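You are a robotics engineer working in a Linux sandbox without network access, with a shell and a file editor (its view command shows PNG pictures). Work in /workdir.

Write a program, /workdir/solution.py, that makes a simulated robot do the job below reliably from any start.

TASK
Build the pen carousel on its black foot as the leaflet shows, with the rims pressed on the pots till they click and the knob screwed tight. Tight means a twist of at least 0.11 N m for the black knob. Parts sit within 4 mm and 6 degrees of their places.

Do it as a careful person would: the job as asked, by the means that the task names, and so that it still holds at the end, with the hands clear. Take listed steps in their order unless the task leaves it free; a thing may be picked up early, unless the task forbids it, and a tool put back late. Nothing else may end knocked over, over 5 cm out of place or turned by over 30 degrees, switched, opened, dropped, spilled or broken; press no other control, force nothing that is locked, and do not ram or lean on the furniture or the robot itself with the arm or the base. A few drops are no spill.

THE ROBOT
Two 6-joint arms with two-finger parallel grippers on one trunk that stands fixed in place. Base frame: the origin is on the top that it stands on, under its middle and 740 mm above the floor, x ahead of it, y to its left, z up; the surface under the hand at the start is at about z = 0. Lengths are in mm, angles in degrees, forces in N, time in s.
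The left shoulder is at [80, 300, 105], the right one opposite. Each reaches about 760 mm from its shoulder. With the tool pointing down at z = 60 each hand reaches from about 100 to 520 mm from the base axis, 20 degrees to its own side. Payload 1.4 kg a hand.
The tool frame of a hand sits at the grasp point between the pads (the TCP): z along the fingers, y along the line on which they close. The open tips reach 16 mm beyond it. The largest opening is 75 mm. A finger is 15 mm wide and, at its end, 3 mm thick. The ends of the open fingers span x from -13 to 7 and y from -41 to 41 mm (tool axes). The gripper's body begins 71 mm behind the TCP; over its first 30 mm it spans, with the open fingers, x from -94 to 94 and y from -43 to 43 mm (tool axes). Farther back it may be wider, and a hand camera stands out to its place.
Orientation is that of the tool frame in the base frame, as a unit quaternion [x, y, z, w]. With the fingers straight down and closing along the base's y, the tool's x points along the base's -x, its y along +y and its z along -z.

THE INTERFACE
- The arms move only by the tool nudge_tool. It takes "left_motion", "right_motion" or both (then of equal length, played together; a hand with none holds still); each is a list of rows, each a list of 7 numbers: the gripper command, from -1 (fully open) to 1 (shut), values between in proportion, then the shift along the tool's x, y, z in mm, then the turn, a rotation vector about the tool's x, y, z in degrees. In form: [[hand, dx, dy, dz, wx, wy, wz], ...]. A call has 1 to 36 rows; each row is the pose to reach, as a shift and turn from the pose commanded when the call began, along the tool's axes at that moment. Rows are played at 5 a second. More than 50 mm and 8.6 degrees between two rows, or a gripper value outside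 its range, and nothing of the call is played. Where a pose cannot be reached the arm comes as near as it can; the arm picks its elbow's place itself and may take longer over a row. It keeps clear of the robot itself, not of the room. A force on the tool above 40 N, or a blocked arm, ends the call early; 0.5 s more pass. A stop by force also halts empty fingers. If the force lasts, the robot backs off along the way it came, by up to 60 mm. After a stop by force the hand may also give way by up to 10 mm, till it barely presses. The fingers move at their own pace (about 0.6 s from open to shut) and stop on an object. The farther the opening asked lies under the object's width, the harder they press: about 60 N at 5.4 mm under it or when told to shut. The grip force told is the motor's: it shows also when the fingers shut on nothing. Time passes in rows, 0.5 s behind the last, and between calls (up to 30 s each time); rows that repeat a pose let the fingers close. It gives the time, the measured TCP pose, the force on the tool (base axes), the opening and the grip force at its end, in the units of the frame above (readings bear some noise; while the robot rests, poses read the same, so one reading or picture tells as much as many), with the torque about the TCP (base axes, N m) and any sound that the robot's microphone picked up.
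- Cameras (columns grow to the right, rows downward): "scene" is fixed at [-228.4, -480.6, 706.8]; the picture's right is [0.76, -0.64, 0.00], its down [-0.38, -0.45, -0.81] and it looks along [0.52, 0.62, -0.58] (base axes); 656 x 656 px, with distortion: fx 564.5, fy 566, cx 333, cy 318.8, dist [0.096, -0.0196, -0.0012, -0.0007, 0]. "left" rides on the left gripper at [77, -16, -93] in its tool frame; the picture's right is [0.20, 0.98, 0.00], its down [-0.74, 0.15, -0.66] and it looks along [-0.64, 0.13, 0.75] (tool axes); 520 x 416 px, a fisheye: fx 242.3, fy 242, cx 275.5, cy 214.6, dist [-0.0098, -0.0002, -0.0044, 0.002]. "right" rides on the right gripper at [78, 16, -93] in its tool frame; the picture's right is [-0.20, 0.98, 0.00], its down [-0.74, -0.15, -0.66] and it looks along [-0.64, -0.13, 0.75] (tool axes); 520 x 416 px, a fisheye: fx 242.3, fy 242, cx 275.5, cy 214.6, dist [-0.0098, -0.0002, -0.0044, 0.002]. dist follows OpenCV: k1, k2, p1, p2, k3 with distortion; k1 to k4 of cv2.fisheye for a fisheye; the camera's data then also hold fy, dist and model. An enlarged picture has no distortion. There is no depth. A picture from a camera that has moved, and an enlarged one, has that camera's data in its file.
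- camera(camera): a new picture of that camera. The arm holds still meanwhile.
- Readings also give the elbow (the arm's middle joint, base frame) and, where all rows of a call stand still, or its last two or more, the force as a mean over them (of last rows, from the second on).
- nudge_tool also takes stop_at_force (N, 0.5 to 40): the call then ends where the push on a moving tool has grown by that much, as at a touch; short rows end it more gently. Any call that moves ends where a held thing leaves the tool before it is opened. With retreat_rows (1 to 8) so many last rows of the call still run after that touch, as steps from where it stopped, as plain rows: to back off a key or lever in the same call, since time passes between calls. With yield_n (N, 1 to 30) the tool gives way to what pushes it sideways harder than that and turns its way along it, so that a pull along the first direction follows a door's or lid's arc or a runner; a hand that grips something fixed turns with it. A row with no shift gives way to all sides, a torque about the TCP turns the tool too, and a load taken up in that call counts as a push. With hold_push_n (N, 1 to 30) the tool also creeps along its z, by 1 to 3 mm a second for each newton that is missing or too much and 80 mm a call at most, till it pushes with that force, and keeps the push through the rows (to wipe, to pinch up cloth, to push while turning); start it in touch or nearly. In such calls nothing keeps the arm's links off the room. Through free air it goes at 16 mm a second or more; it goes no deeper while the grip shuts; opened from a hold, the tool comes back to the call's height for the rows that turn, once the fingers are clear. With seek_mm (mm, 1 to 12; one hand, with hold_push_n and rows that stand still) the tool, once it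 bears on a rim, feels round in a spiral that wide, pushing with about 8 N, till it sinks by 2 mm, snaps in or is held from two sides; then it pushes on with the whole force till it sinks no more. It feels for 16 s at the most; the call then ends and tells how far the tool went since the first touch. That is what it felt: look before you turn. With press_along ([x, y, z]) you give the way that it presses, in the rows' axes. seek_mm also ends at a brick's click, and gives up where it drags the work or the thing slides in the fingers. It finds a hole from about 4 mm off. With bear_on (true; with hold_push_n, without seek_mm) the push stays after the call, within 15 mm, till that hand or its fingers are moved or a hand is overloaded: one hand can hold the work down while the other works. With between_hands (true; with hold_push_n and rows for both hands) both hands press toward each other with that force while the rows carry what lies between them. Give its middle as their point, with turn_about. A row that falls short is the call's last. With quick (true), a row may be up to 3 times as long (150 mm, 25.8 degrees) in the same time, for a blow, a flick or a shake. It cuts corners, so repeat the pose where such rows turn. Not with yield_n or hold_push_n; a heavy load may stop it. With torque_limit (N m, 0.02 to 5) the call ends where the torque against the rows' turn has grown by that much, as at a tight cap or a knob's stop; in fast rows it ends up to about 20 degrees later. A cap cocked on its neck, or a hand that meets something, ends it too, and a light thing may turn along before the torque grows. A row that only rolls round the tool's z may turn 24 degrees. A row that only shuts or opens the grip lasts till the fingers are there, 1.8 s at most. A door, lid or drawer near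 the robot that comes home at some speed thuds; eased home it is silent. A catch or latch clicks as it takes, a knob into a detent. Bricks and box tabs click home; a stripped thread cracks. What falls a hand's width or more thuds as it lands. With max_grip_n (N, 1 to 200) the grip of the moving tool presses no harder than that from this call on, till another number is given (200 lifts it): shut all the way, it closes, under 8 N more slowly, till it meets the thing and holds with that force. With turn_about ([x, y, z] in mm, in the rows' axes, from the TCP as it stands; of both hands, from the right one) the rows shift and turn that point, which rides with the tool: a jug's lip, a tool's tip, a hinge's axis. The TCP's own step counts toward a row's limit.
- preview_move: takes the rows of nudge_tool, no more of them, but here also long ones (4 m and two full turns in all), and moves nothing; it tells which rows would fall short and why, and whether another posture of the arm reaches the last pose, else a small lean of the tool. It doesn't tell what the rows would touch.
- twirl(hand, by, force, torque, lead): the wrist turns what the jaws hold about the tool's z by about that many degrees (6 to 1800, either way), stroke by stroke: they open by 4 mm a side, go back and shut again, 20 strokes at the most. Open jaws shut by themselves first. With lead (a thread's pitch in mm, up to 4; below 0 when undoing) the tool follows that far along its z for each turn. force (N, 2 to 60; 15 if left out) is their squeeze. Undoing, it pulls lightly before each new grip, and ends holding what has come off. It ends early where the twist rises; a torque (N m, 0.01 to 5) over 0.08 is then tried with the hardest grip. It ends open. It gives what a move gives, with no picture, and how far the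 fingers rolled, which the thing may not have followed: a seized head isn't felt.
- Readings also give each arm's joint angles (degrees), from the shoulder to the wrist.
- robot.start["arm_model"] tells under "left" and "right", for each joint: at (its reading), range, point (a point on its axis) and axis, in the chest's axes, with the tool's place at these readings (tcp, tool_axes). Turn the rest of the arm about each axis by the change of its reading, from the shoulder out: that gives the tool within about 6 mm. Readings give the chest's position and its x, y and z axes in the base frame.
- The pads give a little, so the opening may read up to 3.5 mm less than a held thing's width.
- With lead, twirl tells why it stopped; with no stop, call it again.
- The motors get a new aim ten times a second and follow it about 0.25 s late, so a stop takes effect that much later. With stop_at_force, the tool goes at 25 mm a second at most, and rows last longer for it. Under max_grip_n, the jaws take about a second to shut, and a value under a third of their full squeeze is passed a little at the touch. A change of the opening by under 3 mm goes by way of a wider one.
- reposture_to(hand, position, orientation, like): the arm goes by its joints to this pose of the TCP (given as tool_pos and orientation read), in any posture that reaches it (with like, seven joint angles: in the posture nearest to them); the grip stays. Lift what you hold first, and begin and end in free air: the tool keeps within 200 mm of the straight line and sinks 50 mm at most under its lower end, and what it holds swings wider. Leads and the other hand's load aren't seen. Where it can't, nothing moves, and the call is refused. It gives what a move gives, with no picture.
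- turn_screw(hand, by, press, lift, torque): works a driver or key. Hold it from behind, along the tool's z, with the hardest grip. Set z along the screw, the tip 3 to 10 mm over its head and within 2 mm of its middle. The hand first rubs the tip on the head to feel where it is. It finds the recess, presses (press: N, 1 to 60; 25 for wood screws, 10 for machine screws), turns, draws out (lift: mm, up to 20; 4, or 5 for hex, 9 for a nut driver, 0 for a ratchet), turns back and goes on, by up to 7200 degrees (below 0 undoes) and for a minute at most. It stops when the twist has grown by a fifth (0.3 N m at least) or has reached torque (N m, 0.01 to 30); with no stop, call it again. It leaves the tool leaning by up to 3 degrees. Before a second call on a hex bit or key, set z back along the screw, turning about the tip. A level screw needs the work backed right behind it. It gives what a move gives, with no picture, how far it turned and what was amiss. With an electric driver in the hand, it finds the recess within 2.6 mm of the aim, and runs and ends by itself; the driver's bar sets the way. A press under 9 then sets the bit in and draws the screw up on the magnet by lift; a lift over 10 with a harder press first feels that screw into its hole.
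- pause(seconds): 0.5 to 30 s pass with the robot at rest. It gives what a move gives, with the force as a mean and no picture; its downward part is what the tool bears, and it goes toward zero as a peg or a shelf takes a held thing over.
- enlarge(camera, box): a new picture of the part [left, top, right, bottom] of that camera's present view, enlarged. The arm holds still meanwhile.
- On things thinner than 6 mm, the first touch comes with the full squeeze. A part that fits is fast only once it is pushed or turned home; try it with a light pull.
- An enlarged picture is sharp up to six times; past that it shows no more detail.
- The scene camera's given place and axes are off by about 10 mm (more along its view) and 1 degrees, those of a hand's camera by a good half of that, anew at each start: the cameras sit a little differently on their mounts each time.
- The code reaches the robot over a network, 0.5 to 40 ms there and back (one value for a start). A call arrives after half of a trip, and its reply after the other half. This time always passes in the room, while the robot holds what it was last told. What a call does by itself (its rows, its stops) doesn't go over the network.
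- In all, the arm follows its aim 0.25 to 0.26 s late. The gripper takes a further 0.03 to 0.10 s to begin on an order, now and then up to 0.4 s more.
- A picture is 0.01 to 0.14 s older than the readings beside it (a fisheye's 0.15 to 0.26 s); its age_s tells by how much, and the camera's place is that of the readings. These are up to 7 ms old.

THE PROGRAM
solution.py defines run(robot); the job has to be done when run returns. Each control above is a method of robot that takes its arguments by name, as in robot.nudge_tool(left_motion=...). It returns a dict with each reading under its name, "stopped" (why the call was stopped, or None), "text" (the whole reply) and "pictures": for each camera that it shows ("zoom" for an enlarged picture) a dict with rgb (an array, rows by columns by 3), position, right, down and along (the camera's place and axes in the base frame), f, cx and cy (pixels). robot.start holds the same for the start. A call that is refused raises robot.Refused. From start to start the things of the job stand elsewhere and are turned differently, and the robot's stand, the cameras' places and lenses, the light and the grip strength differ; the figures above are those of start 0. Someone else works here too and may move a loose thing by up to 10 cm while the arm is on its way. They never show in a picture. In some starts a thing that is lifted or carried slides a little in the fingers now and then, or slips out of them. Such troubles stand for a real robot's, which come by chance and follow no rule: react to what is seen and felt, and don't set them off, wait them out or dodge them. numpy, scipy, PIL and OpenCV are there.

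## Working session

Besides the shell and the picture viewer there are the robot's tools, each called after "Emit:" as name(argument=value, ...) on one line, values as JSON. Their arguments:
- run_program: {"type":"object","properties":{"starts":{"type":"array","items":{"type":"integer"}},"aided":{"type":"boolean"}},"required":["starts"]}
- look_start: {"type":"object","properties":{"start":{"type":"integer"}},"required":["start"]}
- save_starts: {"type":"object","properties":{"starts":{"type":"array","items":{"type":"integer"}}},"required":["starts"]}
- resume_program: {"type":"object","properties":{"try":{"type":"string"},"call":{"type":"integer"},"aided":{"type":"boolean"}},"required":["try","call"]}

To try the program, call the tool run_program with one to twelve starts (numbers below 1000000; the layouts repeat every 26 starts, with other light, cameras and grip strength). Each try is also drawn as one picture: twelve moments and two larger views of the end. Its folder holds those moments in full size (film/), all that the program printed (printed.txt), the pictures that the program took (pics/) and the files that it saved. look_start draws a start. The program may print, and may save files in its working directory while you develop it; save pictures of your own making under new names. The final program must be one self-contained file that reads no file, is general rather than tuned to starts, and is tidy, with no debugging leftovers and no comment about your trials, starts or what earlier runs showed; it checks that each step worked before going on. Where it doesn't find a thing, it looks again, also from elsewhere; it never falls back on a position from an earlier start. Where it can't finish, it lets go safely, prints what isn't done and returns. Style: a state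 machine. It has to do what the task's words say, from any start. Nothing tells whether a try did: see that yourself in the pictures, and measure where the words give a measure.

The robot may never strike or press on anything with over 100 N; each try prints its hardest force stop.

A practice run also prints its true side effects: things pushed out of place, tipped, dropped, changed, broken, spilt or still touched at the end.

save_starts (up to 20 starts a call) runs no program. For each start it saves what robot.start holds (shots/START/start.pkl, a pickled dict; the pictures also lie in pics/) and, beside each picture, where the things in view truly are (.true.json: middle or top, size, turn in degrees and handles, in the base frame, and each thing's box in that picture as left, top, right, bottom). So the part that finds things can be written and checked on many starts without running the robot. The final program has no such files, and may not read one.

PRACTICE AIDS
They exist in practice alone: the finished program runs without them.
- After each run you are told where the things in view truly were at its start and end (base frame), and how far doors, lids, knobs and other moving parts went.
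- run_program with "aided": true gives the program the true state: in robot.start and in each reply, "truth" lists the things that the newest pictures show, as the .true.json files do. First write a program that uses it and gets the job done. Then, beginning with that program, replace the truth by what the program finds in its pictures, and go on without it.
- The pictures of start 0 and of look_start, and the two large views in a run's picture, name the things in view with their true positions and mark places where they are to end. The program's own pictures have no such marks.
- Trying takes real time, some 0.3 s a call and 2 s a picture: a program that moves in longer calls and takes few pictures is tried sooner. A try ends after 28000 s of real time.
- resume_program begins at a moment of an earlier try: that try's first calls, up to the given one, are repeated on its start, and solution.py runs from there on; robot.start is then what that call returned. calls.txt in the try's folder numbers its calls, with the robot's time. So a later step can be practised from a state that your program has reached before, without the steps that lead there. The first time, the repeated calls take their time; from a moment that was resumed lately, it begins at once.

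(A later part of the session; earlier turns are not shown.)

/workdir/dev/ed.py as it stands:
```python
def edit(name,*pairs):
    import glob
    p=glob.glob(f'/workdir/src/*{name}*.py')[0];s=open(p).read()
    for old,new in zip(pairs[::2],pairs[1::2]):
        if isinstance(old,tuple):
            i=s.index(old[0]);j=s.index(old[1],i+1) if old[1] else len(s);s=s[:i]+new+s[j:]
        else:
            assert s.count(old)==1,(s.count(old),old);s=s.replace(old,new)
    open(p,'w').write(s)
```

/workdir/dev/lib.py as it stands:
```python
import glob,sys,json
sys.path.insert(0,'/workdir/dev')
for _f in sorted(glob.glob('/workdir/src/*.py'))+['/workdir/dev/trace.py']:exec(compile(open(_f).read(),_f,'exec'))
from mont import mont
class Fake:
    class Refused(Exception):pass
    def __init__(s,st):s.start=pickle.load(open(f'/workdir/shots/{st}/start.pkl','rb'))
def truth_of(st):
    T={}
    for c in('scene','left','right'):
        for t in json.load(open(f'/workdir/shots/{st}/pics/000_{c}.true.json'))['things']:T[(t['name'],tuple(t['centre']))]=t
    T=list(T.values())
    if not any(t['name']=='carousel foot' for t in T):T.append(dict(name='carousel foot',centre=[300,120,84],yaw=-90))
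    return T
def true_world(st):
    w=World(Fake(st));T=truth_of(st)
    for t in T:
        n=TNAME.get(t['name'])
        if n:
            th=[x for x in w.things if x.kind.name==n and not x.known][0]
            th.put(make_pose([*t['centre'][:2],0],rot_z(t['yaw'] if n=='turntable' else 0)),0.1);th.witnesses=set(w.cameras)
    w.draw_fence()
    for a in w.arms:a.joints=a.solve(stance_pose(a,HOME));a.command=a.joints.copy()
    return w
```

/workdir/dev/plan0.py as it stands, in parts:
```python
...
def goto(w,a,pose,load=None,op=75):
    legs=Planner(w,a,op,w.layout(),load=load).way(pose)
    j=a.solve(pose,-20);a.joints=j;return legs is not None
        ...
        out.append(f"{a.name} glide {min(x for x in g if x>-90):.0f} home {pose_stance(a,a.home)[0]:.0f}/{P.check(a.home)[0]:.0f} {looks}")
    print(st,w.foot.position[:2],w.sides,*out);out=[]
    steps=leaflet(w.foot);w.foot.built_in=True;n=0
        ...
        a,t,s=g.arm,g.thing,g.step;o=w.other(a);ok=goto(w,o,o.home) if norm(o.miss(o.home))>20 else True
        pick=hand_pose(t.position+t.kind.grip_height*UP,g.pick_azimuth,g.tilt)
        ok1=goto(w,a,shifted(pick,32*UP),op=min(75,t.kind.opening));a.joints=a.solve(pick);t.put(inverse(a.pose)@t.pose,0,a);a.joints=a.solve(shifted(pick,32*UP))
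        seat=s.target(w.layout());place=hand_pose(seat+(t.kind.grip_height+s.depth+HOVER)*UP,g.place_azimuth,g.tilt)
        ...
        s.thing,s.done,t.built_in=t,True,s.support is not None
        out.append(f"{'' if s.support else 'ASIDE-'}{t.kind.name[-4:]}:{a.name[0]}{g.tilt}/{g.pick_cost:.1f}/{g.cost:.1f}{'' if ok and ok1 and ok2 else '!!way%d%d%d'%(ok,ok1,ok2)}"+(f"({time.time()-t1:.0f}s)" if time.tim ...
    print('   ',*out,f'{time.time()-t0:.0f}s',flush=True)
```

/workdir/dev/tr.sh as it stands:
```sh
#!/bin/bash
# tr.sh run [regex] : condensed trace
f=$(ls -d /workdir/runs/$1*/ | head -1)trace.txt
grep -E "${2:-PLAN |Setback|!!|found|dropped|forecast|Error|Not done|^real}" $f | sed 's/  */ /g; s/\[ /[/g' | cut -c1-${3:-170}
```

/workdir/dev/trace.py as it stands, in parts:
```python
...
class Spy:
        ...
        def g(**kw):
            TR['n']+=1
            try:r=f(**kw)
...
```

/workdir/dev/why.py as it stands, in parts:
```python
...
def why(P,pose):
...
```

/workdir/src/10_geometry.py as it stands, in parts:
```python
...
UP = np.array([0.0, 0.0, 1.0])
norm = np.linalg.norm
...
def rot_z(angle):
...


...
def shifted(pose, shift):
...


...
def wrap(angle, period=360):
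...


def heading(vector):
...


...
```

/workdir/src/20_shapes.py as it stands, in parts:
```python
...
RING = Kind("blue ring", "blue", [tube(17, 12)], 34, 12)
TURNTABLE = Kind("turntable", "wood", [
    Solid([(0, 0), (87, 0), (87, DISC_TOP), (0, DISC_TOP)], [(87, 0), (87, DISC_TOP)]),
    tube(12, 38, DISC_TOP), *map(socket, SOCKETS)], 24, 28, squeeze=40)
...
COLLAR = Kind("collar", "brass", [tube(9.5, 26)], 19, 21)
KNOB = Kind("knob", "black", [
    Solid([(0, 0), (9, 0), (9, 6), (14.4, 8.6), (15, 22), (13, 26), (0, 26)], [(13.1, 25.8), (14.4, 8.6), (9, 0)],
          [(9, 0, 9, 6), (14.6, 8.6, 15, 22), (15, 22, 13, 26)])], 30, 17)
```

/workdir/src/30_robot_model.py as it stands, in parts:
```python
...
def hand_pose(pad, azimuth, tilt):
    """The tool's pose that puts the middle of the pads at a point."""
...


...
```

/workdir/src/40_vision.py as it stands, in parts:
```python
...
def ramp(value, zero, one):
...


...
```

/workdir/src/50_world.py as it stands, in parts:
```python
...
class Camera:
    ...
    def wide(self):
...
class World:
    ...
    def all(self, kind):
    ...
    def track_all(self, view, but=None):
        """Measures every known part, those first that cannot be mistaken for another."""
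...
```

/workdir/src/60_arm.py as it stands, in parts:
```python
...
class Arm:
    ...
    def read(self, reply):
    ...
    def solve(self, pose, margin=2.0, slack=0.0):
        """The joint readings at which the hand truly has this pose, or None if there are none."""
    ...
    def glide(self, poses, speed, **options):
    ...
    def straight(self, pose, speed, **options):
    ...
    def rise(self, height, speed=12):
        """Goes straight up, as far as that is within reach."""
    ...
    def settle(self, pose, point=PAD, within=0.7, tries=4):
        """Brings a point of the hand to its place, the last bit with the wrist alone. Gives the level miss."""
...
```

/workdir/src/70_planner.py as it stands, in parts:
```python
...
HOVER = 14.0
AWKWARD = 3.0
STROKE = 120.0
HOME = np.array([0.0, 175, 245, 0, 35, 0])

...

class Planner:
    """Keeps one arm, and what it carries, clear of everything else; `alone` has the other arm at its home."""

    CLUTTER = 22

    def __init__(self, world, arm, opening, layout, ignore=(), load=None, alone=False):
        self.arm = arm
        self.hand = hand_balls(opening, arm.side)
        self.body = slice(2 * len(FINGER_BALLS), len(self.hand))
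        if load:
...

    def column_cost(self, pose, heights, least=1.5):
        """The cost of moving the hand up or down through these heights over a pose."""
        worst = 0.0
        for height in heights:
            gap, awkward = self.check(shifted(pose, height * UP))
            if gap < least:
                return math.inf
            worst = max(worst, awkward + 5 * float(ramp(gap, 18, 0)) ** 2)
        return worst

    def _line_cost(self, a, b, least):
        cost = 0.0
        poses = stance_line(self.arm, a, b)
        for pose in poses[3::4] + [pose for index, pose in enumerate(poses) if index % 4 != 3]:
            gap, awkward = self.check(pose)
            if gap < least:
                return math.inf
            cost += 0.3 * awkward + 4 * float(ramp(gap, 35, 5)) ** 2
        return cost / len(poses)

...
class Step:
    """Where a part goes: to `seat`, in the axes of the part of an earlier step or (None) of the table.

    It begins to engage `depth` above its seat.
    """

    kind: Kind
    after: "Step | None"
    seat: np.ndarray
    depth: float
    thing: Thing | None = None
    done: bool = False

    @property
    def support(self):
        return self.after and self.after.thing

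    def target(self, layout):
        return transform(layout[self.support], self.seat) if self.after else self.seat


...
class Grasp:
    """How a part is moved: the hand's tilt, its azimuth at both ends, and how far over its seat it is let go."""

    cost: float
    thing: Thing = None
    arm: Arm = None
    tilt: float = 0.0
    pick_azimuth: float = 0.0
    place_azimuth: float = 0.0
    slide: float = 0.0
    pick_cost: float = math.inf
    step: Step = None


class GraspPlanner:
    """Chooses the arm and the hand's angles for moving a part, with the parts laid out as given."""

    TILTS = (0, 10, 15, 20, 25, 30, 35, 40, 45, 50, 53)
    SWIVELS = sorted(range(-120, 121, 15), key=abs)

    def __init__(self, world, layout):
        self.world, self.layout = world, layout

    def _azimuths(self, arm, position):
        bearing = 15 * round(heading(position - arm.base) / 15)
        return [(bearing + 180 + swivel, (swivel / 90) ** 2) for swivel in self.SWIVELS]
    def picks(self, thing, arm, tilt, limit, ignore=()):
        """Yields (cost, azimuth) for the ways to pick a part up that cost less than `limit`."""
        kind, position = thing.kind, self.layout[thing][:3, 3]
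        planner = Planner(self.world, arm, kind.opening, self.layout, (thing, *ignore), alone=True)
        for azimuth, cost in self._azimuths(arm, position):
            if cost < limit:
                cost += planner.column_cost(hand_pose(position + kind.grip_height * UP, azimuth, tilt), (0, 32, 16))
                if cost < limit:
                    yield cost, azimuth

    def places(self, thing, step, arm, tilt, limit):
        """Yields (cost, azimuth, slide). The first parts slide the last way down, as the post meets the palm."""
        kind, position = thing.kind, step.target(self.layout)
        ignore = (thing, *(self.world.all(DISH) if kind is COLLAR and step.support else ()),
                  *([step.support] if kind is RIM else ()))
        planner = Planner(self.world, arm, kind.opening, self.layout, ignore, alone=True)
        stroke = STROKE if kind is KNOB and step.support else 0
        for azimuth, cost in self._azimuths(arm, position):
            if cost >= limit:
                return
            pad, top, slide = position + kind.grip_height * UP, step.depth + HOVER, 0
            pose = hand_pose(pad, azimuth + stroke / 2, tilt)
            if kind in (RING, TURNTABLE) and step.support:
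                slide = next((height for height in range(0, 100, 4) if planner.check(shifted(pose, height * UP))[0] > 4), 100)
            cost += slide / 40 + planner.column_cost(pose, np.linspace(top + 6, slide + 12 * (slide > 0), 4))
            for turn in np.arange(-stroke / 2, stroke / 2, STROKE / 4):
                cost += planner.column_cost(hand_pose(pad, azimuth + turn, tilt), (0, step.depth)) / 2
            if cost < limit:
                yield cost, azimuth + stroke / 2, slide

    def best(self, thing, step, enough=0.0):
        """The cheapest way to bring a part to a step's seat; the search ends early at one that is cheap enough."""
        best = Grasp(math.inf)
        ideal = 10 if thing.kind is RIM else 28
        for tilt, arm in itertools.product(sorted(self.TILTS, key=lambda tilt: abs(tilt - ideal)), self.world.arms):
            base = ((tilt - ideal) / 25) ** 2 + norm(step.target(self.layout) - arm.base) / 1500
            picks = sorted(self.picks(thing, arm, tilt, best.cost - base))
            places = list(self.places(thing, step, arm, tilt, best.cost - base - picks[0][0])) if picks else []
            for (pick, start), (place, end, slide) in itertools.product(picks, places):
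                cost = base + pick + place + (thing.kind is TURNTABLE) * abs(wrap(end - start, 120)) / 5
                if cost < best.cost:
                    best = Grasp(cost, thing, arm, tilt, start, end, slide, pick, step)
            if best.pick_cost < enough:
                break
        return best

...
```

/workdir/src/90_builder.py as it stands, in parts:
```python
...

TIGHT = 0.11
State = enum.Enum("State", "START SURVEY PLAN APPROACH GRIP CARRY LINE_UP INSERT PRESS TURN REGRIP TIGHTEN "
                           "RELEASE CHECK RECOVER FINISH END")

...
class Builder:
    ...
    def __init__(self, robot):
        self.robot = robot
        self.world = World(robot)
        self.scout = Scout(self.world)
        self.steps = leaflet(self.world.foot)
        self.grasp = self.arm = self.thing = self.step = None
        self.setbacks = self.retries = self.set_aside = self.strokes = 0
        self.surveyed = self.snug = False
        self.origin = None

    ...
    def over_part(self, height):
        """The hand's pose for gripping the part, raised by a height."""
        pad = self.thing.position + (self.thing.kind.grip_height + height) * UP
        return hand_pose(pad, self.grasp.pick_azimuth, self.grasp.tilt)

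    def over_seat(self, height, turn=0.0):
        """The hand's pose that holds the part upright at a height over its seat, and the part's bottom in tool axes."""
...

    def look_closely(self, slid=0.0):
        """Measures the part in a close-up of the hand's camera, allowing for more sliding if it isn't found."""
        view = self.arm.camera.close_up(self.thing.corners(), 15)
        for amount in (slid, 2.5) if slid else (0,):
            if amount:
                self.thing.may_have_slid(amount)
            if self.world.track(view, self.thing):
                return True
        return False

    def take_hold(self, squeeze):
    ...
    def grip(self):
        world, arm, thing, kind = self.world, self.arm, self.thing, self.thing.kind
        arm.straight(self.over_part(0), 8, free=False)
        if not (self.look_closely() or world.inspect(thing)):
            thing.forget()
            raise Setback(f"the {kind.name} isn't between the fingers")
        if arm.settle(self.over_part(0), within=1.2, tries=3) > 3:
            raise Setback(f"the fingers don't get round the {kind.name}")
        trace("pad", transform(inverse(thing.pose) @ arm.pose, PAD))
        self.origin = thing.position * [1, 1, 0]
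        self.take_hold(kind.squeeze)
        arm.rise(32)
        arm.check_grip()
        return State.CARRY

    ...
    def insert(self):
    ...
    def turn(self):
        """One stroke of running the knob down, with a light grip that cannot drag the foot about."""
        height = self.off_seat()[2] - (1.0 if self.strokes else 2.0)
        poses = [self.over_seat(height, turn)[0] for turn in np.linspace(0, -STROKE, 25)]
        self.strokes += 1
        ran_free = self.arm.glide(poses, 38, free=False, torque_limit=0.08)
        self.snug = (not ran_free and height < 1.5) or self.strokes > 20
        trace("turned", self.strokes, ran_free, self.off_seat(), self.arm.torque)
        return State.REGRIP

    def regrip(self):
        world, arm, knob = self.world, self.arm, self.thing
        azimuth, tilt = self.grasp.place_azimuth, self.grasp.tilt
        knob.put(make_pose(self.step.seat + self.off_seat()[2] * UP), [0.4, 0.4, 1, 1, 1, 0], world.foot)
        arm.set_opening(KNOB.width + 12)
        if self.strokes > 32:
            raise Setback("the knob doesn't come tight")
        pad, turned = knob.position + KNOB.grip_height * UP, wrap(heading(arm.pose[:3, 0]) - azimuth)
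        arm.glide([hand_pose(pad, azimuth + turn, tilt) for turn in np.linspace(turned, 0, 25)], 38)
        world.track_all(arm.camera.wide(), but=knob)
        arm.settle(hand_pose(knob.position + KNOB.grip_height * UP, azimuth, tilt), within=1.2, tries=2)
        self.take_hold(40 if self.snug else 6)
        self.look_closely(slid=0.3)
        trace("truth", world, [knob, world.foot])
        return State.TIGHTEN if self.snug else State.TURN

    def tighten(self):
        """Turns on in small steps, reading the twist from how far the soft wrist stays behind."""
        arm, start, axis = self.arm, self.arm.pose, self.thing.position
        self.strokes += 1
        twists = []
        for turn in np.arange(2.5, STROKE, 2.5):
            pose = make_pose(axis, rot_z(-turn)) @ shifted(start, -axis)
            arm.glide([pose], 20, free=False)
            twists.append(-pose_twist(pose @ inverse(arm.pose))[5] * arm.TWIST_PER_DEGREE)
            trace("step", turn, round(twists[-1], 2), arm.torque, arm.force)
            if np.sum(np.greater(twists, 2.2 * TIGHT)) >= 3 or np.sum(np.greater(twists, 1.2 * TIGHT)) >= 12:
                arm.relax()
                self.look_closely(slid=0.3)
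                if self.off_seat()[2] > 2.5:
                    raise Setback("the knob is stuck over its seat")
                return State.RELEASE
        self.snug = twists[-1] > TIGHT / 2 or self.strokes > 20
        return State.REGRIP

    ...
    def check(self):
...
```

```bash
cd /workdir && cat > /tmp/k.py <<'EOF'
__name__='x'
exec(open('/workdir/dev/why.py').read())
w=true_world(10);a=w.arms[0];t=w.all(COLLAR)[0]
P=Planner(w,a,t.kind.opening,{w.foot:w.foot.pose},alone=True)
b=heading(t.position-a.base);print(b,norm((t.position-a.base)[:2]))
for tilt in(45,47,50,53,55):
    print(tilt,[why(P,hand_pose(t.position+(21+h)*UP,b+180,tilt)) for h in(0,16,32)],[a.solve(hand_pose(t.position+(21+h)*UP,b+180,tilt),-90) for h in (0,32)])
w=true_world(0);a=w.arms[0];P=Planner(w,a,46,{w.foot:w.foot.pose},alone=True);pos=w.foot.position+(159.5+17)*UP;b=heading(pos-a.base)
for tilt in(10,20,25,30,40):print(tilt,[why(P,hand_pose(pos,b+180+s,tilt)) for s in range(-120,121,10)])
for st in range(13):
    w=true_world(st);print(st,[(t.kind.name,int(min(norm((t.position-a.base)[:2]) for a in w.arms))) for t in w.things if not 170<min(norm((t.position-a.base)[:2]) for a in w.arms)<560])
EOF
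python3 /tmp/k.py
```

```text
Traceback (most recent call last):
  File "/tmp/k.py", line 2, in <module>
    exec(open('/workdir/dev/why.py').read())
    ~~~~^^^^^^^^^^^^^^^^^^^^^^^^^^^^^^^^^^^^
  File "<string>", line 1, in <module>
  File "<string>", line 3, in <module>
  File "/workdir/src/70_planner.py", line 130, in <module>
    @dataclass
     ^^^^^^^^^
AttributeError: 'NoneType' object has no attribute '__dict__'. Did you mean: '__dir__'?
```

```bash
cd /workdir && sed -i 's/    after: "Step | None"/    after: object/' src/70_planner.py && python3 /tmp/k.py
```

```text
5.316496961689154 679.9249958635144
45 ['far', 'far', 'far'] [None, None]
47 ['far', 'far', 'far'] [None, None]
50 ['f6', 'h21', 'j2'] [array([-5.32, 67.4 , 34.49, 28.12, 90.  ,  0.  ]), array([-5.32, 71.45, 19.09, 39.47, 90.  ,  0.  ])]
53 ['f-2', 'f14', 'h27'] [array([-5.32, 62.65, 45.75, 18.6 , 90.  ,  0.  ]), array([-5.32, 62.36, 39.03, 25.61, 90.  ,  0.  ])]
55 ['f-7', 'f9', 'h24'] [array([-5.32, 60.51, 51.29, 13.2 , 90.  ,  0.  ]), array([-5.32, 59.48, 45.96, 19.56, 90.  ,  0.  ])]
10 ['j3', 'j3', 'j3', 'j3', 'j3', 'j3', 'h18', 'h18', 'h18', 'h18', 'h18', 'h18', 'h18', 'h18', 'h18', 'h18', 'h18', 'h18', 'h18', 'j3', 'j3', 'j3', 'j3', 'j3', 'j3']
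20 ['j3', 'j3', 'j3', 'j3', 'j3', 'h18', 'h18', 'h18', 'h18', 'h18', 'h18', 'h18', 'h18', 'h18', 'h18', 'h18', 'h18', 'h18', 'h18', 'h18', 'j3', 'j3', 'j3', 'j3', 'j3']
25 ['j3', 'j3', 'j3', 'j3', 'j3', 'h18', 'h18', 'h18', 'h18', 'h18', 'h18', 'h18', 'h18', 'h18', 'h18', 'h18', 'h18', 'h18', 'h18', 'h18', 'j3', 'j3', 'j3', 'j3', 'j3']
30 ['j3', 'j3', 'j3', 'j3', 'j3', 'h18', 'h18', 'h18', 'h18', 'h18', 'h18', 'h18', 'h18', 'h18', 'h18', 'h18', 'h18', 'h18', 'h18', 'h18', 'j3', 'j3', 'j3', 'j3', 'j3']
40 ['j3', 'j3', 'j3', 'j3', 'j3', 'h18', 'h18', 'h18', 'h18', 'h18', 'h18', 'h18', 'h18', 'h18', 'h18', 'h18', 'h18', 'h18', 'h18', 'h18', 'j3', 'j3', 'j3', 'j3', 'j3']
0 [('knob', 124)]
1 []
2 [('blue ring', 102)]
3 [('pot', 157), ('collar', 169), ('knob', 136)]
4 [('turntable', 601)]
5 []
6 [('blue ring', 142), ('sleeve', 105)]
7 []
8 [('blue ring', 94), ('sleeve', 166), ('collar', 163)]
9 [('turntable', 161)]
10 [('turntable', 589), ('rim', 159), ('sleeve', 623), ('collar', 679)]
11 [('blue ring', 166), ('collar', 98)]
12 [('turntable', 616), ('dish', 561)]
```

```bash
cd /workdir && cat > /tmp/e.py <<'EOF'
import sys;sys.path.insert(0,'dev')
from ed import edit
edit('planner','STROKE = 120.0\n','',
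'''class Planner:
''','''def pick_pose(kind, position, azimuth, tilt, height=0.0):
    """The hand's pose at a height over its grip on a part. A hand that reaches far out comes in at a slant."""
    way = UP + 0.3 * (tilt > 42) * rot_z(azimuth)[:, 0]
    return hand_pose(position + kind.grip_height * UP + height * way, azimuth, tilt)


class Planner:
''',
('    def column_cost(','    def _line_cost'),'''    def cost(self, poses):
        """The cost of the worst of these poses."""
        worst = 0.0
        for pose in poses:
            gap, awkward = self.check(pose)
            if gap < 1.5:
                return math.inf
            worst = max(worst, awkward + 5 * float(ramp(gap, 18, 0)) ** 2)
        return worst

''',
'''    """How a part is moved: the hand's tilt, its azimuth at both ends, and how far over its seat it is let go."""
''','''    """How a part is moved: the hand's tilt and its azimuth at both ends.

    It is let go `slide` over its seat; the hand can turn the knob by `sweep` to either side.
    """
''','''    slide: float = 0.0
''','''    slide: float = 0.0
    sweep: float = 0.0
''','40, 45, 50, 53)','40, 45, 48, 51, 53)',
'''planner.column_cost(hand_pose(position + kind.grip_height * UP, azimuth, tilt), (0, 32, 16))''','''planner.cost(pick_pose(kind, position, azimuth, tilt, height) for height in (0, 32, 16))''',
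'(cost, azimuth, slide). The','(cost, azimuth, slide, sweep). The',
('        stroke = STROKE if kind','    def best('),'''        pad = position + kind.grip_height * UP

        def cost_at(azimuths, heights):
            return planner.cost(hand_pose(pad + height * UP, azimuth, tilt) for azimuth in azimuths for height in heights)

        for azimuth, cost in self._azimuths(arm, position):
            if cost >= limit:
                return
            slide = sweep = 0
            if kind in (RING, TURNTABLE) and step.support:
                slide = next((height for height in range(0, 100, 4)
                              if planner.check(hand_pose(pad + height * UP, azimuth, tilt))[0] > 4), 100)
            cost += slide / 40 + cost_at([azimuth], np.linspace(step.depth + HOVER + 6, slide + 12 * (slide > 0), 4))
            if kind is KNOB and step.support and cost < limit:
                extra, sweep = min((cost_at(azimuth + np.linspace(-half - 3, half + 3, 7), (0, step.depth)) + 240 / half - 4, half)
                                   for half in (60, 50, 40, 25))
                cost += extra
            if cost < limit:
                yield cost, azimuth, slide, sweep

''','(place, end, slide) in','(place, end, slide, sweep) in','start, end, slide, pick, step)','start, end, slide, sweep, pick, step)')
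edit('builder','''        pad = self.thing.position + (self.thing.kind.grip_height + height) * UP
        return hand_pose(pad, self.grasp.pick_azimuth, self.grasp.tilt)
''','''        return pick_pose(self.thing.kind, self.thing.position, self.grasp.pick_azimuth, self.grasp.tilt, height)
''','''        poses = [self.over_seat(height, turn)[0] for turn in np.linspace(0, -STROKE, 25)]
''','''        poses = [self.over_seat(height, turn)[0] for turn in np.linspace(self.turned(), -self.grasp.sweep, 25)]
''','''    def look_closely(''','''    def turned(self):
        return wrap(heading(self.arm.pose[:3, 0]) - self.grasp.place_azimuth)

    def look_closely(''',
'''        azimuth, tilt = self.grasp.place_azimuth, self.grasp.tilt
''','''        azimuths = self.grasp.place_azimuth + np.linspace(self.turned(), self.grasp.sweep, 25)
''',('        pad, turned = knob.position','        self.take_hold(40'),'''        arm.glide([pick_pose(KNOB, knob.position, azimuth, self.grasp.tilt) for azimuth in azimuths], 38)
        world.track_all(arm.camera.wide(), but=knob)
        arm.settle(pick_pose(KNOB, knob.position, azimuths[-1], self.grasp.tilt), within=1.2, tries=2)
''','np.arange(2.5, STROKE, 2.5)','np.arange(2.5, 2 * self.grasp.sweep, 2.5)',
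'''        self.strokes += 1
        ran_free''','''        self.screwed += self.turned() + self.grasp.sweep
        ran_free''','''        self.strokes += 1
        twists''','''        self.screwed += 2 * self.grasp.sweep
        twists''','''height < 1.5) or self.strokes > 20''','height < 1.5) or self.screwed > 1.15 * THREAD','TIGHT / 2 or self.strokes > 20','TIGHT / 2 or self.screwed > 1.15 * THREAD','if self.strokes > 32:','if self.screwed > 1.8 * THREAD:',
'TIGHT = 0.11\n','TIGHT = 0.11\nTHREAD = 6 * 360\n')
s=open('src/90_builder.py').read().replace('self.strokes','self.screwed');open('src/90_builder.py','w').write(s)
s=open('dev/plan0.py').read().replace("goto(w,a,shifted(pick,32*UP),op","goto(w,a,pick_pose(t.kind,t.position,g.pick_azimuth,g.tilt,32),op").replace("a.solve(shifted(pick,32*UP))","a.solve(pick_pose(t.kind,P0,g.pick_azimuth,g.tilt,32))").replace("        pick=hand","        P0=t.position;pick=hand").replace("{g.tilt}/","{g.tilt}{'~%d'%g.sweep if g.sweep else ''}/").replace("w.sides,*out)","w.sides)");open('dev/plan0.py','w').write(s)
edit('builder','''        self.take_hold(kind.squeeze)
        arm.rise(32)
''','''        lifted = self.over_part(32)
        self.take_hold(kind.squeeze)
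        arm.straight(lifted, 12, free=False)
''')
EOF
python3 /tmp/e.py; export OMP_NUM_THREADS=1; (timeout 570 python3 dev/plan0.py 0 1 2 3 4 5 6 > /tmp/a.txt 2>&1 &) ; timeout 500 python3 dev/plan0.py 7 8 9 10 11 12; sleep 60; cat /tmp/a.txt
```

```text
7 [300. 120.] [-425.  425.]
    ring:l35/3.2/5.2 able:l25/0.0/1.5 pot:l15/0.0/0.5 pot:l30/0.0/0.2 pot:r40/0.0/0.5 rim:l10/0.7/0.9 rim:l10/0.0/0.2 rim:r15/0.0/0.4 eeve:l45/0.7/4.7 dish:r30/0.5/1.9 llar:l40/0.5/1.4 knob:l30~50/0.0/1.0 32s
8 [300. 120.] [-425.  425.]
    ASIDE-dish:l30/0.0/0.7 ring:r40/3.8/6.0 able:l35/0.0/1.5 pot:r30/0.0/0.3 pot:l40/0.0/0.9 pot:r40/0.1/0.8 rim:l10/0.2/0.4 rim:l10/0.0/0.3 rim:l20/0.0/0.3 eeve:r40/0.0/4.0 dish:l25/0.0/1.2 llar:l20/0.1/0.9 knob:l35~50/0.3/1.4 37s
9 [300. 120.] [-425.  425.]
    ring:l30/0.6/2.7 ASIDE-pot:l30/0.0/0.2 able:l30/0.2/2.0 pot:r35/0.0/0.4 pot:l20/0.0/0.4 pot:l25/0.0/0.2 rim:r20/0.1/0.6 rim:l20/0.0/0.4 rim:l10/0.0/0.2 eeve:l30/0.1/3.7 dish:r30/0.1/1.5 llar:l40/0.5/1.4 knob:l30~50/0.0/1.1 33s
10 [509. 297.] [-425.  541.]
    ASIDE-dish:l30/0.1/1.8 ASIDE-eeve:l45/0.0/0.7 ASIDE-llar:l51/5.4/11.9 ring:l25/0.4/2.6 able:l35/0.0/1.5 pot:l25/0.0/1.5 pot:l40/0.0/1.0 pot:l30/0.0/0.3 rim:l25/0.3/1.0 rim:l20/0.0/0.9 rim:l25/1.4/2.0 eeve:l35/0.0/3.7 dish:l25/0.1/1.4 llar:l30/0.0/0.8 knob:l35~50/0.0/1.2 34s
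11 [300. 220.] [-425.  513.]
    ASIDE-dish:l30/0.0/0.3 ASIDE-llar:l0/3.8/5.3 ring:l35/0.5/2.5 able:l35/0.0/1.4 pot:l20/0.0/0.3 pot:l30/0.0/0.3 pot:l35/0.0/0.5 rim:l10/0.0/0.2 rim:l10/0.0/0.3 rim:l30/0.1/1.2 eeve:l40/0.2/4.0 dish:l30/0.1/1.3 llar:l30/0.0/0.6 knob:l30~50/0.0/1.0 37s
12 [509. 297.] [-425.  609.]
    ring:l35/0.1/2.2 able:l40/0.0/1.6 pot:l40/0.0/0.9 ASIDE-dish:l30/2.4/2.6 pot:l25/0.0/1.3 pot:l40/0.1/0.6 rim:l25/0.0/1.4 rim:l25/0.0/0.7 rim:l15/0.0/0.3 eeve:l30/0.0/3.7 dish:l25/0.0/1.3 llar:l30/0.0/0.8 knob:l35~50/0.0/1.2 26s
0 [300. 220.] [-425.  518.]
    ASIDE-knob:l15/1.3/1.8 ring:l35/0.1/2.1 able:l35/0.1/1.5 pot:l20/0.0/0.4 pot:l30/0.0/0.2 pot:r30/0.0/0.4 rim:l10/0.0/0.2 rim:l10/0.0/0.3 rim:l30/0.1/1.3 eeve:l40/0.1/3.8 dish:l15/0.1/1.4 llar:l40/0.8/1.6 knob:l30~50/0.0/1.0 33s
1 [300. 120.] [-425.  425.]
    ring:l35/0.0/2.0 able:l35/0.2/1.9 pot:r30/0.0/0.3 pot:l20/0.1/0.5 pot:l35/0.0/0.3 rim:r15/0.0/0.4 rim:l30/0.0/1.0 rim:r35/0.3/2.8 eeve:l30/0.2/3.8 dish:l35/0.4/1.8 llar:l20/0.0/0.8 knob:l30~50/0.0/1.0 34s
2 [300. 120.] [-425.  425.]
    ASIDE-pot:r30/0.0/0.2 ASIDE-dish:l30/0.2/0.7 ring:r40/3.2/5.5 able:l35/0.0/1.5 pot:l20/0.0/0.4 pot:l35/0.0/0.3 pot:r35/0.2/0.5 rim:l10/0.0/0.2 rim:l30/1.0/1.8 rim:l15/0.1/0.6 eeve:r35/0.0/3.8 dish:l25/0.0/1.2 llar:r35/0.4/1.3 knob:l35~50/0.4/1.5 47s
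3 [300. 220.] [-425.  518.]
    ring:l30/0.1/2.1 ASIDE-pot:l30/0.0/0.2 able:l35/0.0/1.4 pot:r30/0.0/0.4 pot:l20/0.4/0.9 pot:l40/0.2/0.7 rim:l10/0.0/0.3 rim:l10/0.0/0.2 rim:l15/0.1/0.3 eeve:l40/0.0/3.8 dish:l35/0.5/1.9 llar:l40/1.2/2.1 knob:l20~50/0.6/2.2 34s
4 [509. 297.] [-425.  565.]
    ring:l30/0.0/2.1 ASIDE-pot:l30/0.0/0.3 ASIDE-eeve:l30/0.0/0.2 able:l40/0.0/1.6 pot:l30/0.0/0.3 pot:l25/0.0/1.3 pot:l30/0.0/0.6 rim:l15/0.9/1.5 rim:l25/0.1/0.8 rim:l25/0.0/0.9 eeve:l35/0.0/3.8 dish:l35/1.8/3.3 llar:l30/0.0/0.8 knob:l35~50/0.0/1.2 28s
5 [300. 120.] [-425.  425.]
    ASIDE-dish:l30/0.0/0.5 ring:l20/0.1/2.3 able:l35/0.2/1.9 pot:r30/0.0/0.3 pot:l20/1.5/1.9 pot:l35/0.2/0.5 rim:r20/0.2/0.6 rim:l20/0.0/0.4 rim:r35/0.3/2.6 eeve:r35/0.0/3.7 dish:l25/0.0/1.2 llar:r40/0.3/1.3 knob:l30~50/0.0/1.1 40s
6 [300. 120.] [-425.  425.]
    ASIDE-dish:l30/0.0/1.3 ASIDE-eeve:l0/1.8/3.4 ring:r30/0.0/2.1 able:l35/0.0/1.5 pot:l20/0.0/0.5 pot:l25/0.0/0.2 pot:r35/0.0/0.4 rim:l15/0.0/0.3 rim:l30/0.6/1.4 rim:r35/0.3/1.6 eeve:l30/0.0/3.4 dish:l20/0.0/1.2 llar:l30/0.2/0.8 knob:l30~50/0.0/1.0 41s
```

Emit:
run_program(starts=[0,1,4,6,8,10], aided=true)

```text
start 0: the program ran to its end; ended at 1013 s after 630 calls; force stops 0; side effects: none; picture: runs/018_start0/film.png
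truly, at the start (base frame, mm): blue bearing ring middle [442.0, 318.0, 6.0], turned -170.0 degrees; wooden turntable middle [310.0, 420.0, 19.0], turned -90.0 degrees; long silver sleeve middle [439.0, 423.0, 31.0], turned -17.0 degrees; red clip dish middle [123.0, 133.0, 8.0], turned 106.0 degrees; brass collar middle [462.0, 267.0, 13.0], turned -63.0 degrees; small pen pot middle [235.0, -54.0, 43.0], turned -7.0 degrees; small pen pot middle [314.0, 85.0, 43.0], turned -82.0 degrees; small pen pot middle [416.0, 164.0, 43.0], turned -150.0 degrees; black knob middle [184.0, 291.0, 13.0], turned -152.0 degrees; black pot rim middle [143.0, 21.0, 6.0], turned -146.0 degrees; black pot rim middle [351.0, -3.0, 6.0], turned 98.0 degrees; black pot rim middle [455.0, 6.0, 6.0], turned 81.0 degrees; yellow foam core middle [365.0, -190.0, 7.0], turned -90.0 degrees; carousel foot middle [300.0, 220.0, 84.0], turned -90.0 degrees; white sole plate middle [445.0, -190.0, 9.0], turned -90.0 degrees; eraser shell middle [285.0, -190.0, 10.0], turned -90.0 degrees
truly, at the end (base frame, mm): wooden turntable middle [297.0, 221.0, 47.0], turned -99.0 degrees; long silver sleeve middle [297.0, 221.0, 97.0], turned -81.0 degrees; red clip dish middle [297.0, 220.0, 136.0], turned 116.0 degrees; brass collar middle [297.0, 220.0, 145.0], turned -38.0 degrees; small pen pot middle [351.0, 212.0, 77.0], turned 33.0 degrees; small pen pot middle [261.0, 177.0, 77.0], turned -87.0 degrees; small pen pot middle [277.0, 272.0, 77.0], turned 170.0 degrees; black knob middle [297.0, 221.0, 172.0], turned 173.0 degrees; black pot rim middle [261.0, 177.0, 117.0], turned -151.0 degrees; black pot rim middle [277.0, 272.0, 117.0], turned 94.0 degrees; black pot rim middle [351.0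, 212.0, 117.0], turned 65.0 degrees; round magnet middle [210.0, -230.0, 6.0], turned 90.0 degrees; round magnet middle [210.0, -175.0, 6.0], turned 90.0 degrees; eraser shell middle [285.0, -190.0, 10.0], turned -90.0 degrees; round magnet middle [210.0, -120.0, 6.0], turned 90.0 degrees; carousel foot middle [297.0, 221.0, 84.0], turned -95.0 degrees
      truth collar 297 220 145 tilt 0 yaw -38 z 132 158 err 13.3 2.3 0.3 lean 0.6 
      truth knob 297 221 172 tilt 0 yaw 173 z 160 185 err 13.4 1.7 -0.2 lean 0.3 
real 1629 cpu 129 calls 630 t 1011.9

start 1: the program ran to its end; ended at 980 s after 612 calls; force stops 0; side effects: none; picture: runs/018_start1/film.png
truly, at the start (base frame, mm): blue bearing ring middle [433.0, 175.0, 6.0], turned 102.0 degrees; wooden turntable middle [254.0, 313.0, 19.0], turned -95.0 degrees; long silver sleeve middle [453.0, 111.0, 31.0], turned -111.0 degrees; red clip dish middle [451.0, 288.0, 8.0], turned -145.0 degrees; brass collar middle [245.0, -25.0, 13.0], turned -125.0 degrees; small pen pot middle [161.0, 86.0, 43.0], turned 41.0 degrees; small pen pot middle [381.0, -1.0, 43.0], turned 79.0 degrees; small pen pot middle [470.0, 16.0, 43.0], turned 69.0 degrees; black knob middle [332.0, -98.0, 13.0], turned 86.0 degrees; black pot rim middle [131.0, -134.0, 6.0], turned 172.0 degrees; black pot rim middle [221.0, -101.0, 6.0], turned -72.0 degrees; black pot rim middle [474.0, -154.0, 6.0], turned 2.0 degrees; yellow foam core middle [365.0, -290.0, 7.0], turned -90.0 degrees; white sole plate middle [445.0, -290.0, 9.0], turned -90.0 degrees; grey felt pad middle [380.0, -182.0, 7.0], turned -90.0 degrees; eraser shell middle [285.0, -290.0, 10.0], turned -90.0 degrees
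truly, at the end (base frame, mm): wooden turntable middle [298.0, 122.0, 47.0], turned 136.0 degrees; long silver sleeve middle [298.0, 122.0, 97.0], turned -116.0 degrees; red clip dish middle [298.0, 122.0, 136.0], turned -165.0 degrees; brass collar middle [298.0, 122.0, 145.0], turned -116.0 degrees; small pen pot middle [352.0, 109.0, 77.0], turned 82.0 degrees; small pen pot middle [282.0, 175.0, 77.0], turned 75.0 degrees; small pen pot middle [260.0, 82.0, 77.0], turned 107.0 degrees; black knob middle [298.0, 122.0, 172.0], turned 112.0 degrees; black pot rim middle [282.0, 175.0, 117.0], turned -132.0 degrees; black pot rim middle [352.0, 109.0, 117.0], turned -26.0 degrees; black pot rim middle [260.0, 82.0, 117.0], turned 87.0 degrees; round magnet middle [210.0, -275.0, 6.0], turned 90.0 degrees; round magnet middle [210.0, -220.0, 6.0], turned 90.0 degrees; eraser shell middle [285.0, -290.0, 10.0], turned -90.0 degrees; round magnet middle [210.0, -330.0, 6.0], turned 90.0 degrees; grey felt pad middle [300.0, -182.0, 7.0], turned -90.0 degrees
      truth collar 298 122 145 tilt 0 yaw -116 z 132 158 err 2.3 2.4 0.6 lean 0.2 
      truth knob 298 122 172 tilt 0 yaw 112 z 160 185 err 2.0 2.5 0.3 lean 0.4 
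real 1639 cpu 107 calls 612 t 978.5

start 4: the program ran to its end; ended at 1687 s after 1416 calls; force stops 0; side effects: none; picture: runs/018_start4/film.png
truly, at the start (base frame, mm): blue bearing ring middle [342.0, 377.0, 6.0], turned 126.0 degrees; wooden turntable middle [637.0, 470.0, 19.0], turned 136.0 degrees; long silver sleeve middle [601.0, 339.0, 31.0], turned -126.0 degrees; red clip dish middle [566.0, 172.0, 8.0], turned 0.0 degrees; brass collar middle [383.0, 350.0, 13.0], turned 140.0 degrees; small pen pot middle [388.0, 245.0, 43.0], turned -68.0 degrees; small pen pot middle [451.0, 194.0, 43.0], turned 57.0 degrees; small pen pot middle [498.0, 113.0, 43.0], turned 67.0 degrees; black knob middle [394.0, 120.0, 13.0], turned 103.0 degrees; black pot rim middle [235.0, 337.0, 6.0], turned -132.0 degrees; black pot rim middle [436.0, 422.0, 6.0], turned 82.0 degrees; black pot rim middle [455.0, -18.0, 6.0], turned 175.0 degrees; carousel foot middle [509.0, 297.0, 84.0], turned -135.0 degrees; leaflet middle [343.0, -336.0, 133.0], turned -135.0 degrees; grey felt pad middle [296.0, 83.0, 7.0], turned -135.0 degrees; round magnet middle [205.0, 120.0, 6.0], turned 45.0 degrees
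truly, at the end (base frame, mm): wooden turntable middle [508.0, 297.0, 47.0], turned 132.0 degrees; long silver sleeve middle [509.0, 297.0, 97.0], turned -110.0 degrees; red clip dish middle [509.0, 297.0, 136.0], turned -47.0 degrees; brass collar middle [509.0, 297.0, 145.0], turned 122.0 degrees; small pen pot middle [466.0, 261.0, 77.0], turned -56.0 degrees; small pen pot middle [560.0, 280.0, 77.0], turned -3.0 degrees; small pen pot middle [497.0, 351.0, 77.0], turned 34.0 degrees; black knob middle [508.0, 297.0, 172.0], turned 130.0 degrees; black pot rim middle [466.0, 261.0, 117.0], turned -149.0 degrees; black pot rim middle [497.0, 351.0, 117.0], turned -9.0 degrees; black pot rim middle [560.0, 280.0, 117.0], turned -156.0 degrees; leaflet middle [343.0, -336.0, 133.0], turned -135.0 degrees; white sole plate middle [322.0, -95.0, 9.0], turned -135.0 degrees; yellow foam core middle [265.0, -39.0, 7.0], turned -135.0 degrees; eraser shell middle [209.0, 18.0, 10.0], turned -135.0 degrees; round magnet middle [205.0, 120.0, 6.0], turned 45.0 degrees
      truth collar 509 297 145 tilt 0 yaw 122 z 132 158 err -3.8 14.5 1.3 lean 0.7 
      truth knob 508 297 172 tilt 0 yaw 130 z 160 185 err -2.8 14.5 1.3 lean 0.8 
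real 2633 cpu 409 calls 1416 t 1685.2

start 6: the program ran to its end; ended at 1099 s after 695 calls; force stops 0; side effects: none; picture: runs/018_start6/film.png
truly, at the start (base frame, mm): blue bearing ring middle [135.0, 179.0, 6.0], turned -88.0 degrees; wooden turntable middle [335.0, 302.0, 19.0], turned -90.0 degrees; long silver sleeve middle [164.0, 284.0, 31.0], turned -84.0 degrees; red clip dish middle [413.0, 153.0, 8.0], turned 85.0 degrees; brass collar middle [238.0, -14.0, 13.0], turned -81.0 degrees; small pen pot middle [175.0, 63.0, 43.0], turned 48.0 degrees; small pen pot middle [331.0, -11.0, 43.0], turned 11.0 degrees; small pen pot middle [463.0, 67.0, 43.0], turned 155.0 degrees; black knob middle [180.0, -42.0, 13.0], turned 83.0 degrees; black pot rim middle [206.0, -116.0, 6.0], turned 65.0 degrees; black pot rim middle [358.0, -95.0, 6.0], turned 106.0 degrees; black pot rim middle [508.0, -162.0, 6.0], turned -4.0 degrees; yellow foam core middle [365.0, -290.0, 7.0], turned -90.0 degrees; white sole plate middle [445.0, -290.0, 9.0], turned -90.0 degrees; grey felt pad middle [380.0, -182.0, 7.0], turned -90.0 degrees; eraser shell middle [285.0, -290.0, 10.0], turned -90.0 degrees
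truly, at the end (base frame, mm): wooden turntable middle [299.0, 121.0, 47.0], turned -86.0 degrees; long silver sleeve middle [299.0, 121.0, 97.0], turned -147.0 degrees; red clip dish middle [299.0, 121.0, 136.0], turned 143.0 degrees; brass collar middle [300.0, 121.0, 145.0], turned -83.0 degrees; small pen pot middle [268.0, 168.0, 77.0], turned 76.0 degrees; small pen pot middle [273.0, 71.0, 77.0], turned 24.0 degrees; small pen pot middle [355.0, 125.0, 77.0], turned -132.0 degrees; black knob middle [299.0, 121.0, 172.0], turned 125.0 degrees; black pot rim middle [273.0, 71.0, 117.0], turned 78.0 degrees; black pot rim middle [268.0, 168.0, 117.0], turned 119.0 degrees; black pot rim middle [355.0, 125.0, 117.0], turned 24.0 degrees; round magnet middle [210.0, -275.0, 6.0], turned 90.0 degrees; round magnet middle [210.0, -220.0, 6.0], turned 90.0 degrees; eraser shell middle [285.0, -290.0, 10.0], turned -90.0 degrees; round magnet middle [210.0, -330.0, 6.0], turned 90.0 degrees; grey felt pad middle [300.0, -182.0, 7.0], turned -90.0 degrees
      truth collar 300 121 145 tilt 0 yaw -83 z 132 158 err -8.3 1.1 0.8 lean 0.8 
      truth knob 299 121 172 tilt 0 yaw 125 z 160 185 err -6.9 1.8 -0.0 lean 0.7 
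real 1748 cpu 147 calls 695 t 1097.7

start 8: the program ran to its end; ended at 1006 s after 1491 calls; force stops 0; side effects: none; picture: runs/018_start8/film.png
truly, at the start (base frame, mm): blue bearing ring middle [112.0, 221.0, 6.0], turned -2.0 degrees; wooden turntable middle [386.0, 328.0, 19.0], turned -170.0 degrees; long silver sleeve middle [122.0, 145.0, 31.0], turned 10.0 degrees; red clip dish middle [427.0, 148.0, 8.0], turned -95.0 degrees; brass collar middle [214.0, 245.0, 13.0], turned 33.0 degrees; small pen pot middle [154.0, -88.0, 43.0], turned 30.0 degrees; small pen pot middle [544.0, -144.0, 43.0], turned -137.0 degrees; small pen pot middle [467.0, -7.0, 43.0], turned -94.0 degrees; black knob middle [439.0, 79.0, 13.0], turned -33.0 degrees; black pot rim middle [130.0, 47.0, 6.0], turned -75.0 degrees; black pot rim middle [337.0, -13.0, 6.0], turned 63.0 degrees; black pot rim middle [377.0, -106.0, 6.0], turned 72.0 degrees; yellow foam core middle [365.0, -290.0, 7.0], turned -90.0 degrees; white sole plate middle [445.0, -290.0, 9.0], turned -90.0 degrees; grey felt pad middle [380.0, -182.0, 7.0], turned -90.0 degrees; eraser shell middle [285.0, -290.0, 10.0], turned -90.0 degrees
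truly, at the end (base frame, mm): blue bearing ring middle [112.0, 221.0, 6.0], turned -2.0 degrees; wooden turntable middle [386.0, 328.0, 19.0], turned -170.0 degrees; long silver sleeve middle [122.0, 145.0, 31.0], turned 10.0 degrees; red clip dish middle [427.0, 148.0, 8.0], turned -95.0 degrees; brass collar middle [214.0, 245.0, 13.0], turned 33.0 degrees; small pen pot middle [154.0, -88.0, 43.0], turned 30.0 degrees; small pen pot middle [544.0, -144.0, 43.0], turned -137.0 degrees; small pen pot middle [467.0, -7.0, 43.0], turned -94.0 degrees; black knob middle [439.0, 79.0, 13.0], turned -33.0 degrees; black pot rim middle [130.0, 47.0, 6.0], turned -75.0 degrees; black pot rim middle [337.0, -13.0, 6.0], turned 63.0 degrees; black pot rim middle [377.0, -106.0, 6.0], turned 72.0 degrees; round magnet middle [210.0, -220.0, 6.0], turned 90.0 degrees; round magnet middle [210.0, -275.0, 6.0], turned 90.0 degrees; eraser shell middle [285.0, -290.0, 10.0], turned -90.0 degrees; round magnet middle [210.0, -330.0, 6.0], turned 90.0 degrees
      truth collar 214 245 13 tilt 0 yaw 33 z 0 26 err -5.6 5.5 -0.0 lean 0.1 
      truth knob 439 79 13 tilt 0 yaw -33 z 0 26 err -3.1 2.9 -1.2 lean 0.3 
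real 2091 cpu 492 calls 1491 t 1005.6

start 10: the program ran to its end; ended at 639 s after 475 calls; force stops 0; side effects: none; picture: runs/018_start10/film.png
truly, at the start (base frame, mm): blue bearing ring middle [324.0, 382.0, 6.0], turned -121.0 degrees; wooden turntable middle [631.0, 446.0, 19.0], turned -138.0 degrees; long silver sleeve middle [683.0, 326.0, 31.0], turned 9.0 degrees; red clip dish middle [559.0, 185.0, 8.0], turned -138.0 degrees; brass collar middle [737.0, 363.0, 13.0], turned 130.0 degrees; small pen pot middle [394.0, 428.0, 43.0], turned 67.0 degrees; small pen pot middle [334.0, 261.0, 43.0], turned 46.0 degrees; small pen pot middle [400.0, 198.0, 43.0], turned 132.0 degrees; black knob middle [499.0, 80.0, 13.0], turned 127.0 degrees; black pot rim middle [216.0, 334.0, 6.0], turned 123.0 degrees; black pot rim middle [416.0, 60.0, 6.0], turned 47.0 degrees; black pot rim middle [481.0, 155.0, 6.0], turned -143.0 degrees; leaflet middle [343.0, -336.0, 133.0], turned -135.0 degrees; carousel foot middle [509.0, 297.0, 84.0], turned -135.0 degrees; white sole plate middle [322.0, -95.0, 9.0], turned -135.0 degrees; grey felt pad middle [296.0, 83.0, 7.0], turned -135.0 degrees
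truly, at the end (base frame, mm): wooden turntable middle [509.0, 297.0, 47.0], turned -141.0 degrees; long silver sleeve middle [509.0, 297.0, 97.0], turned 8.0 degrees; red clip dish middle [509.0, 297.0, 136.0], turned -152.0 degrees; brass collar middle [737.0, 363.0, 13.0], turned 130.0 degrees; small pen pot middle [453.0, 288.0, 77.0], turned 51.0 degrees; small pen pot middle [543.0, 254.0, 77.0], turned 105.0 degrees; small pen pot middle [528.0, 349.0, 77.0], turned 100.0 degrees; black knob middle [499.0, 80.0, 13.0], turned 127.0 degrees; black pot rim middle [543.0, 254.0, 117.0], turned 18.0 degrees; black pot rim middle [453.0, 288.0, 117.0], turned 76.0 degrees; black pot rim middle [528.0, 349.0, 117.0], turned -124.0 degrees; leaflet middle [343.0, -336.0, 133.0], turned -135.0 degrees; white sole plate middle [322.0, -95.0, 9.0], turned -135.0 degrees; yellow foam core middle [265.0, -39.0, 7.0], turned -135.0 degrees; eraser shell middle [209.0, 18.0, 10.0], turned -135.0 degrees; round magnet middle [205.0, 120.0, 6.0], turned 45.0 degrees
      truth collar 737 363 13 tilt 0 yaw 130 z 0 26 err 5.3 11.6 0.0 lean 0.2 
      truth knob 499 80 13 tilt 0 yaw 127 z 0 26 err 8.9 7.8 -0.7 lean 0.2 
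real 1001 cpu 96 calls 475 t 638.1
```

```bash
cd /workdir; awk 'NR%5==0' /tmp/mon.txt | tr '\n' ';'; echo; for s in 0 1 6 10; do echo "== $s"; dev/tr.sh 018_start$s/ "Setback|!!.*(stopped|refused|reach|thud)|dropped|Error|Not |step" 150 2>/dev/null || true; done
```

```text
05:37:52 1017 13 2.61;05:42:53 1054 13 1.74;05:47:53 1170 13 1.02;05:52:53 1141 11 0.43;05:57:53 1168 11 0.64;06:02:53 1065 7 0.36;06:07:53 881 5 0.45;06:12:53 624 3 0.03;06:17:54 628 3 0.03;
== 0
== 1
== 6
== 10
```

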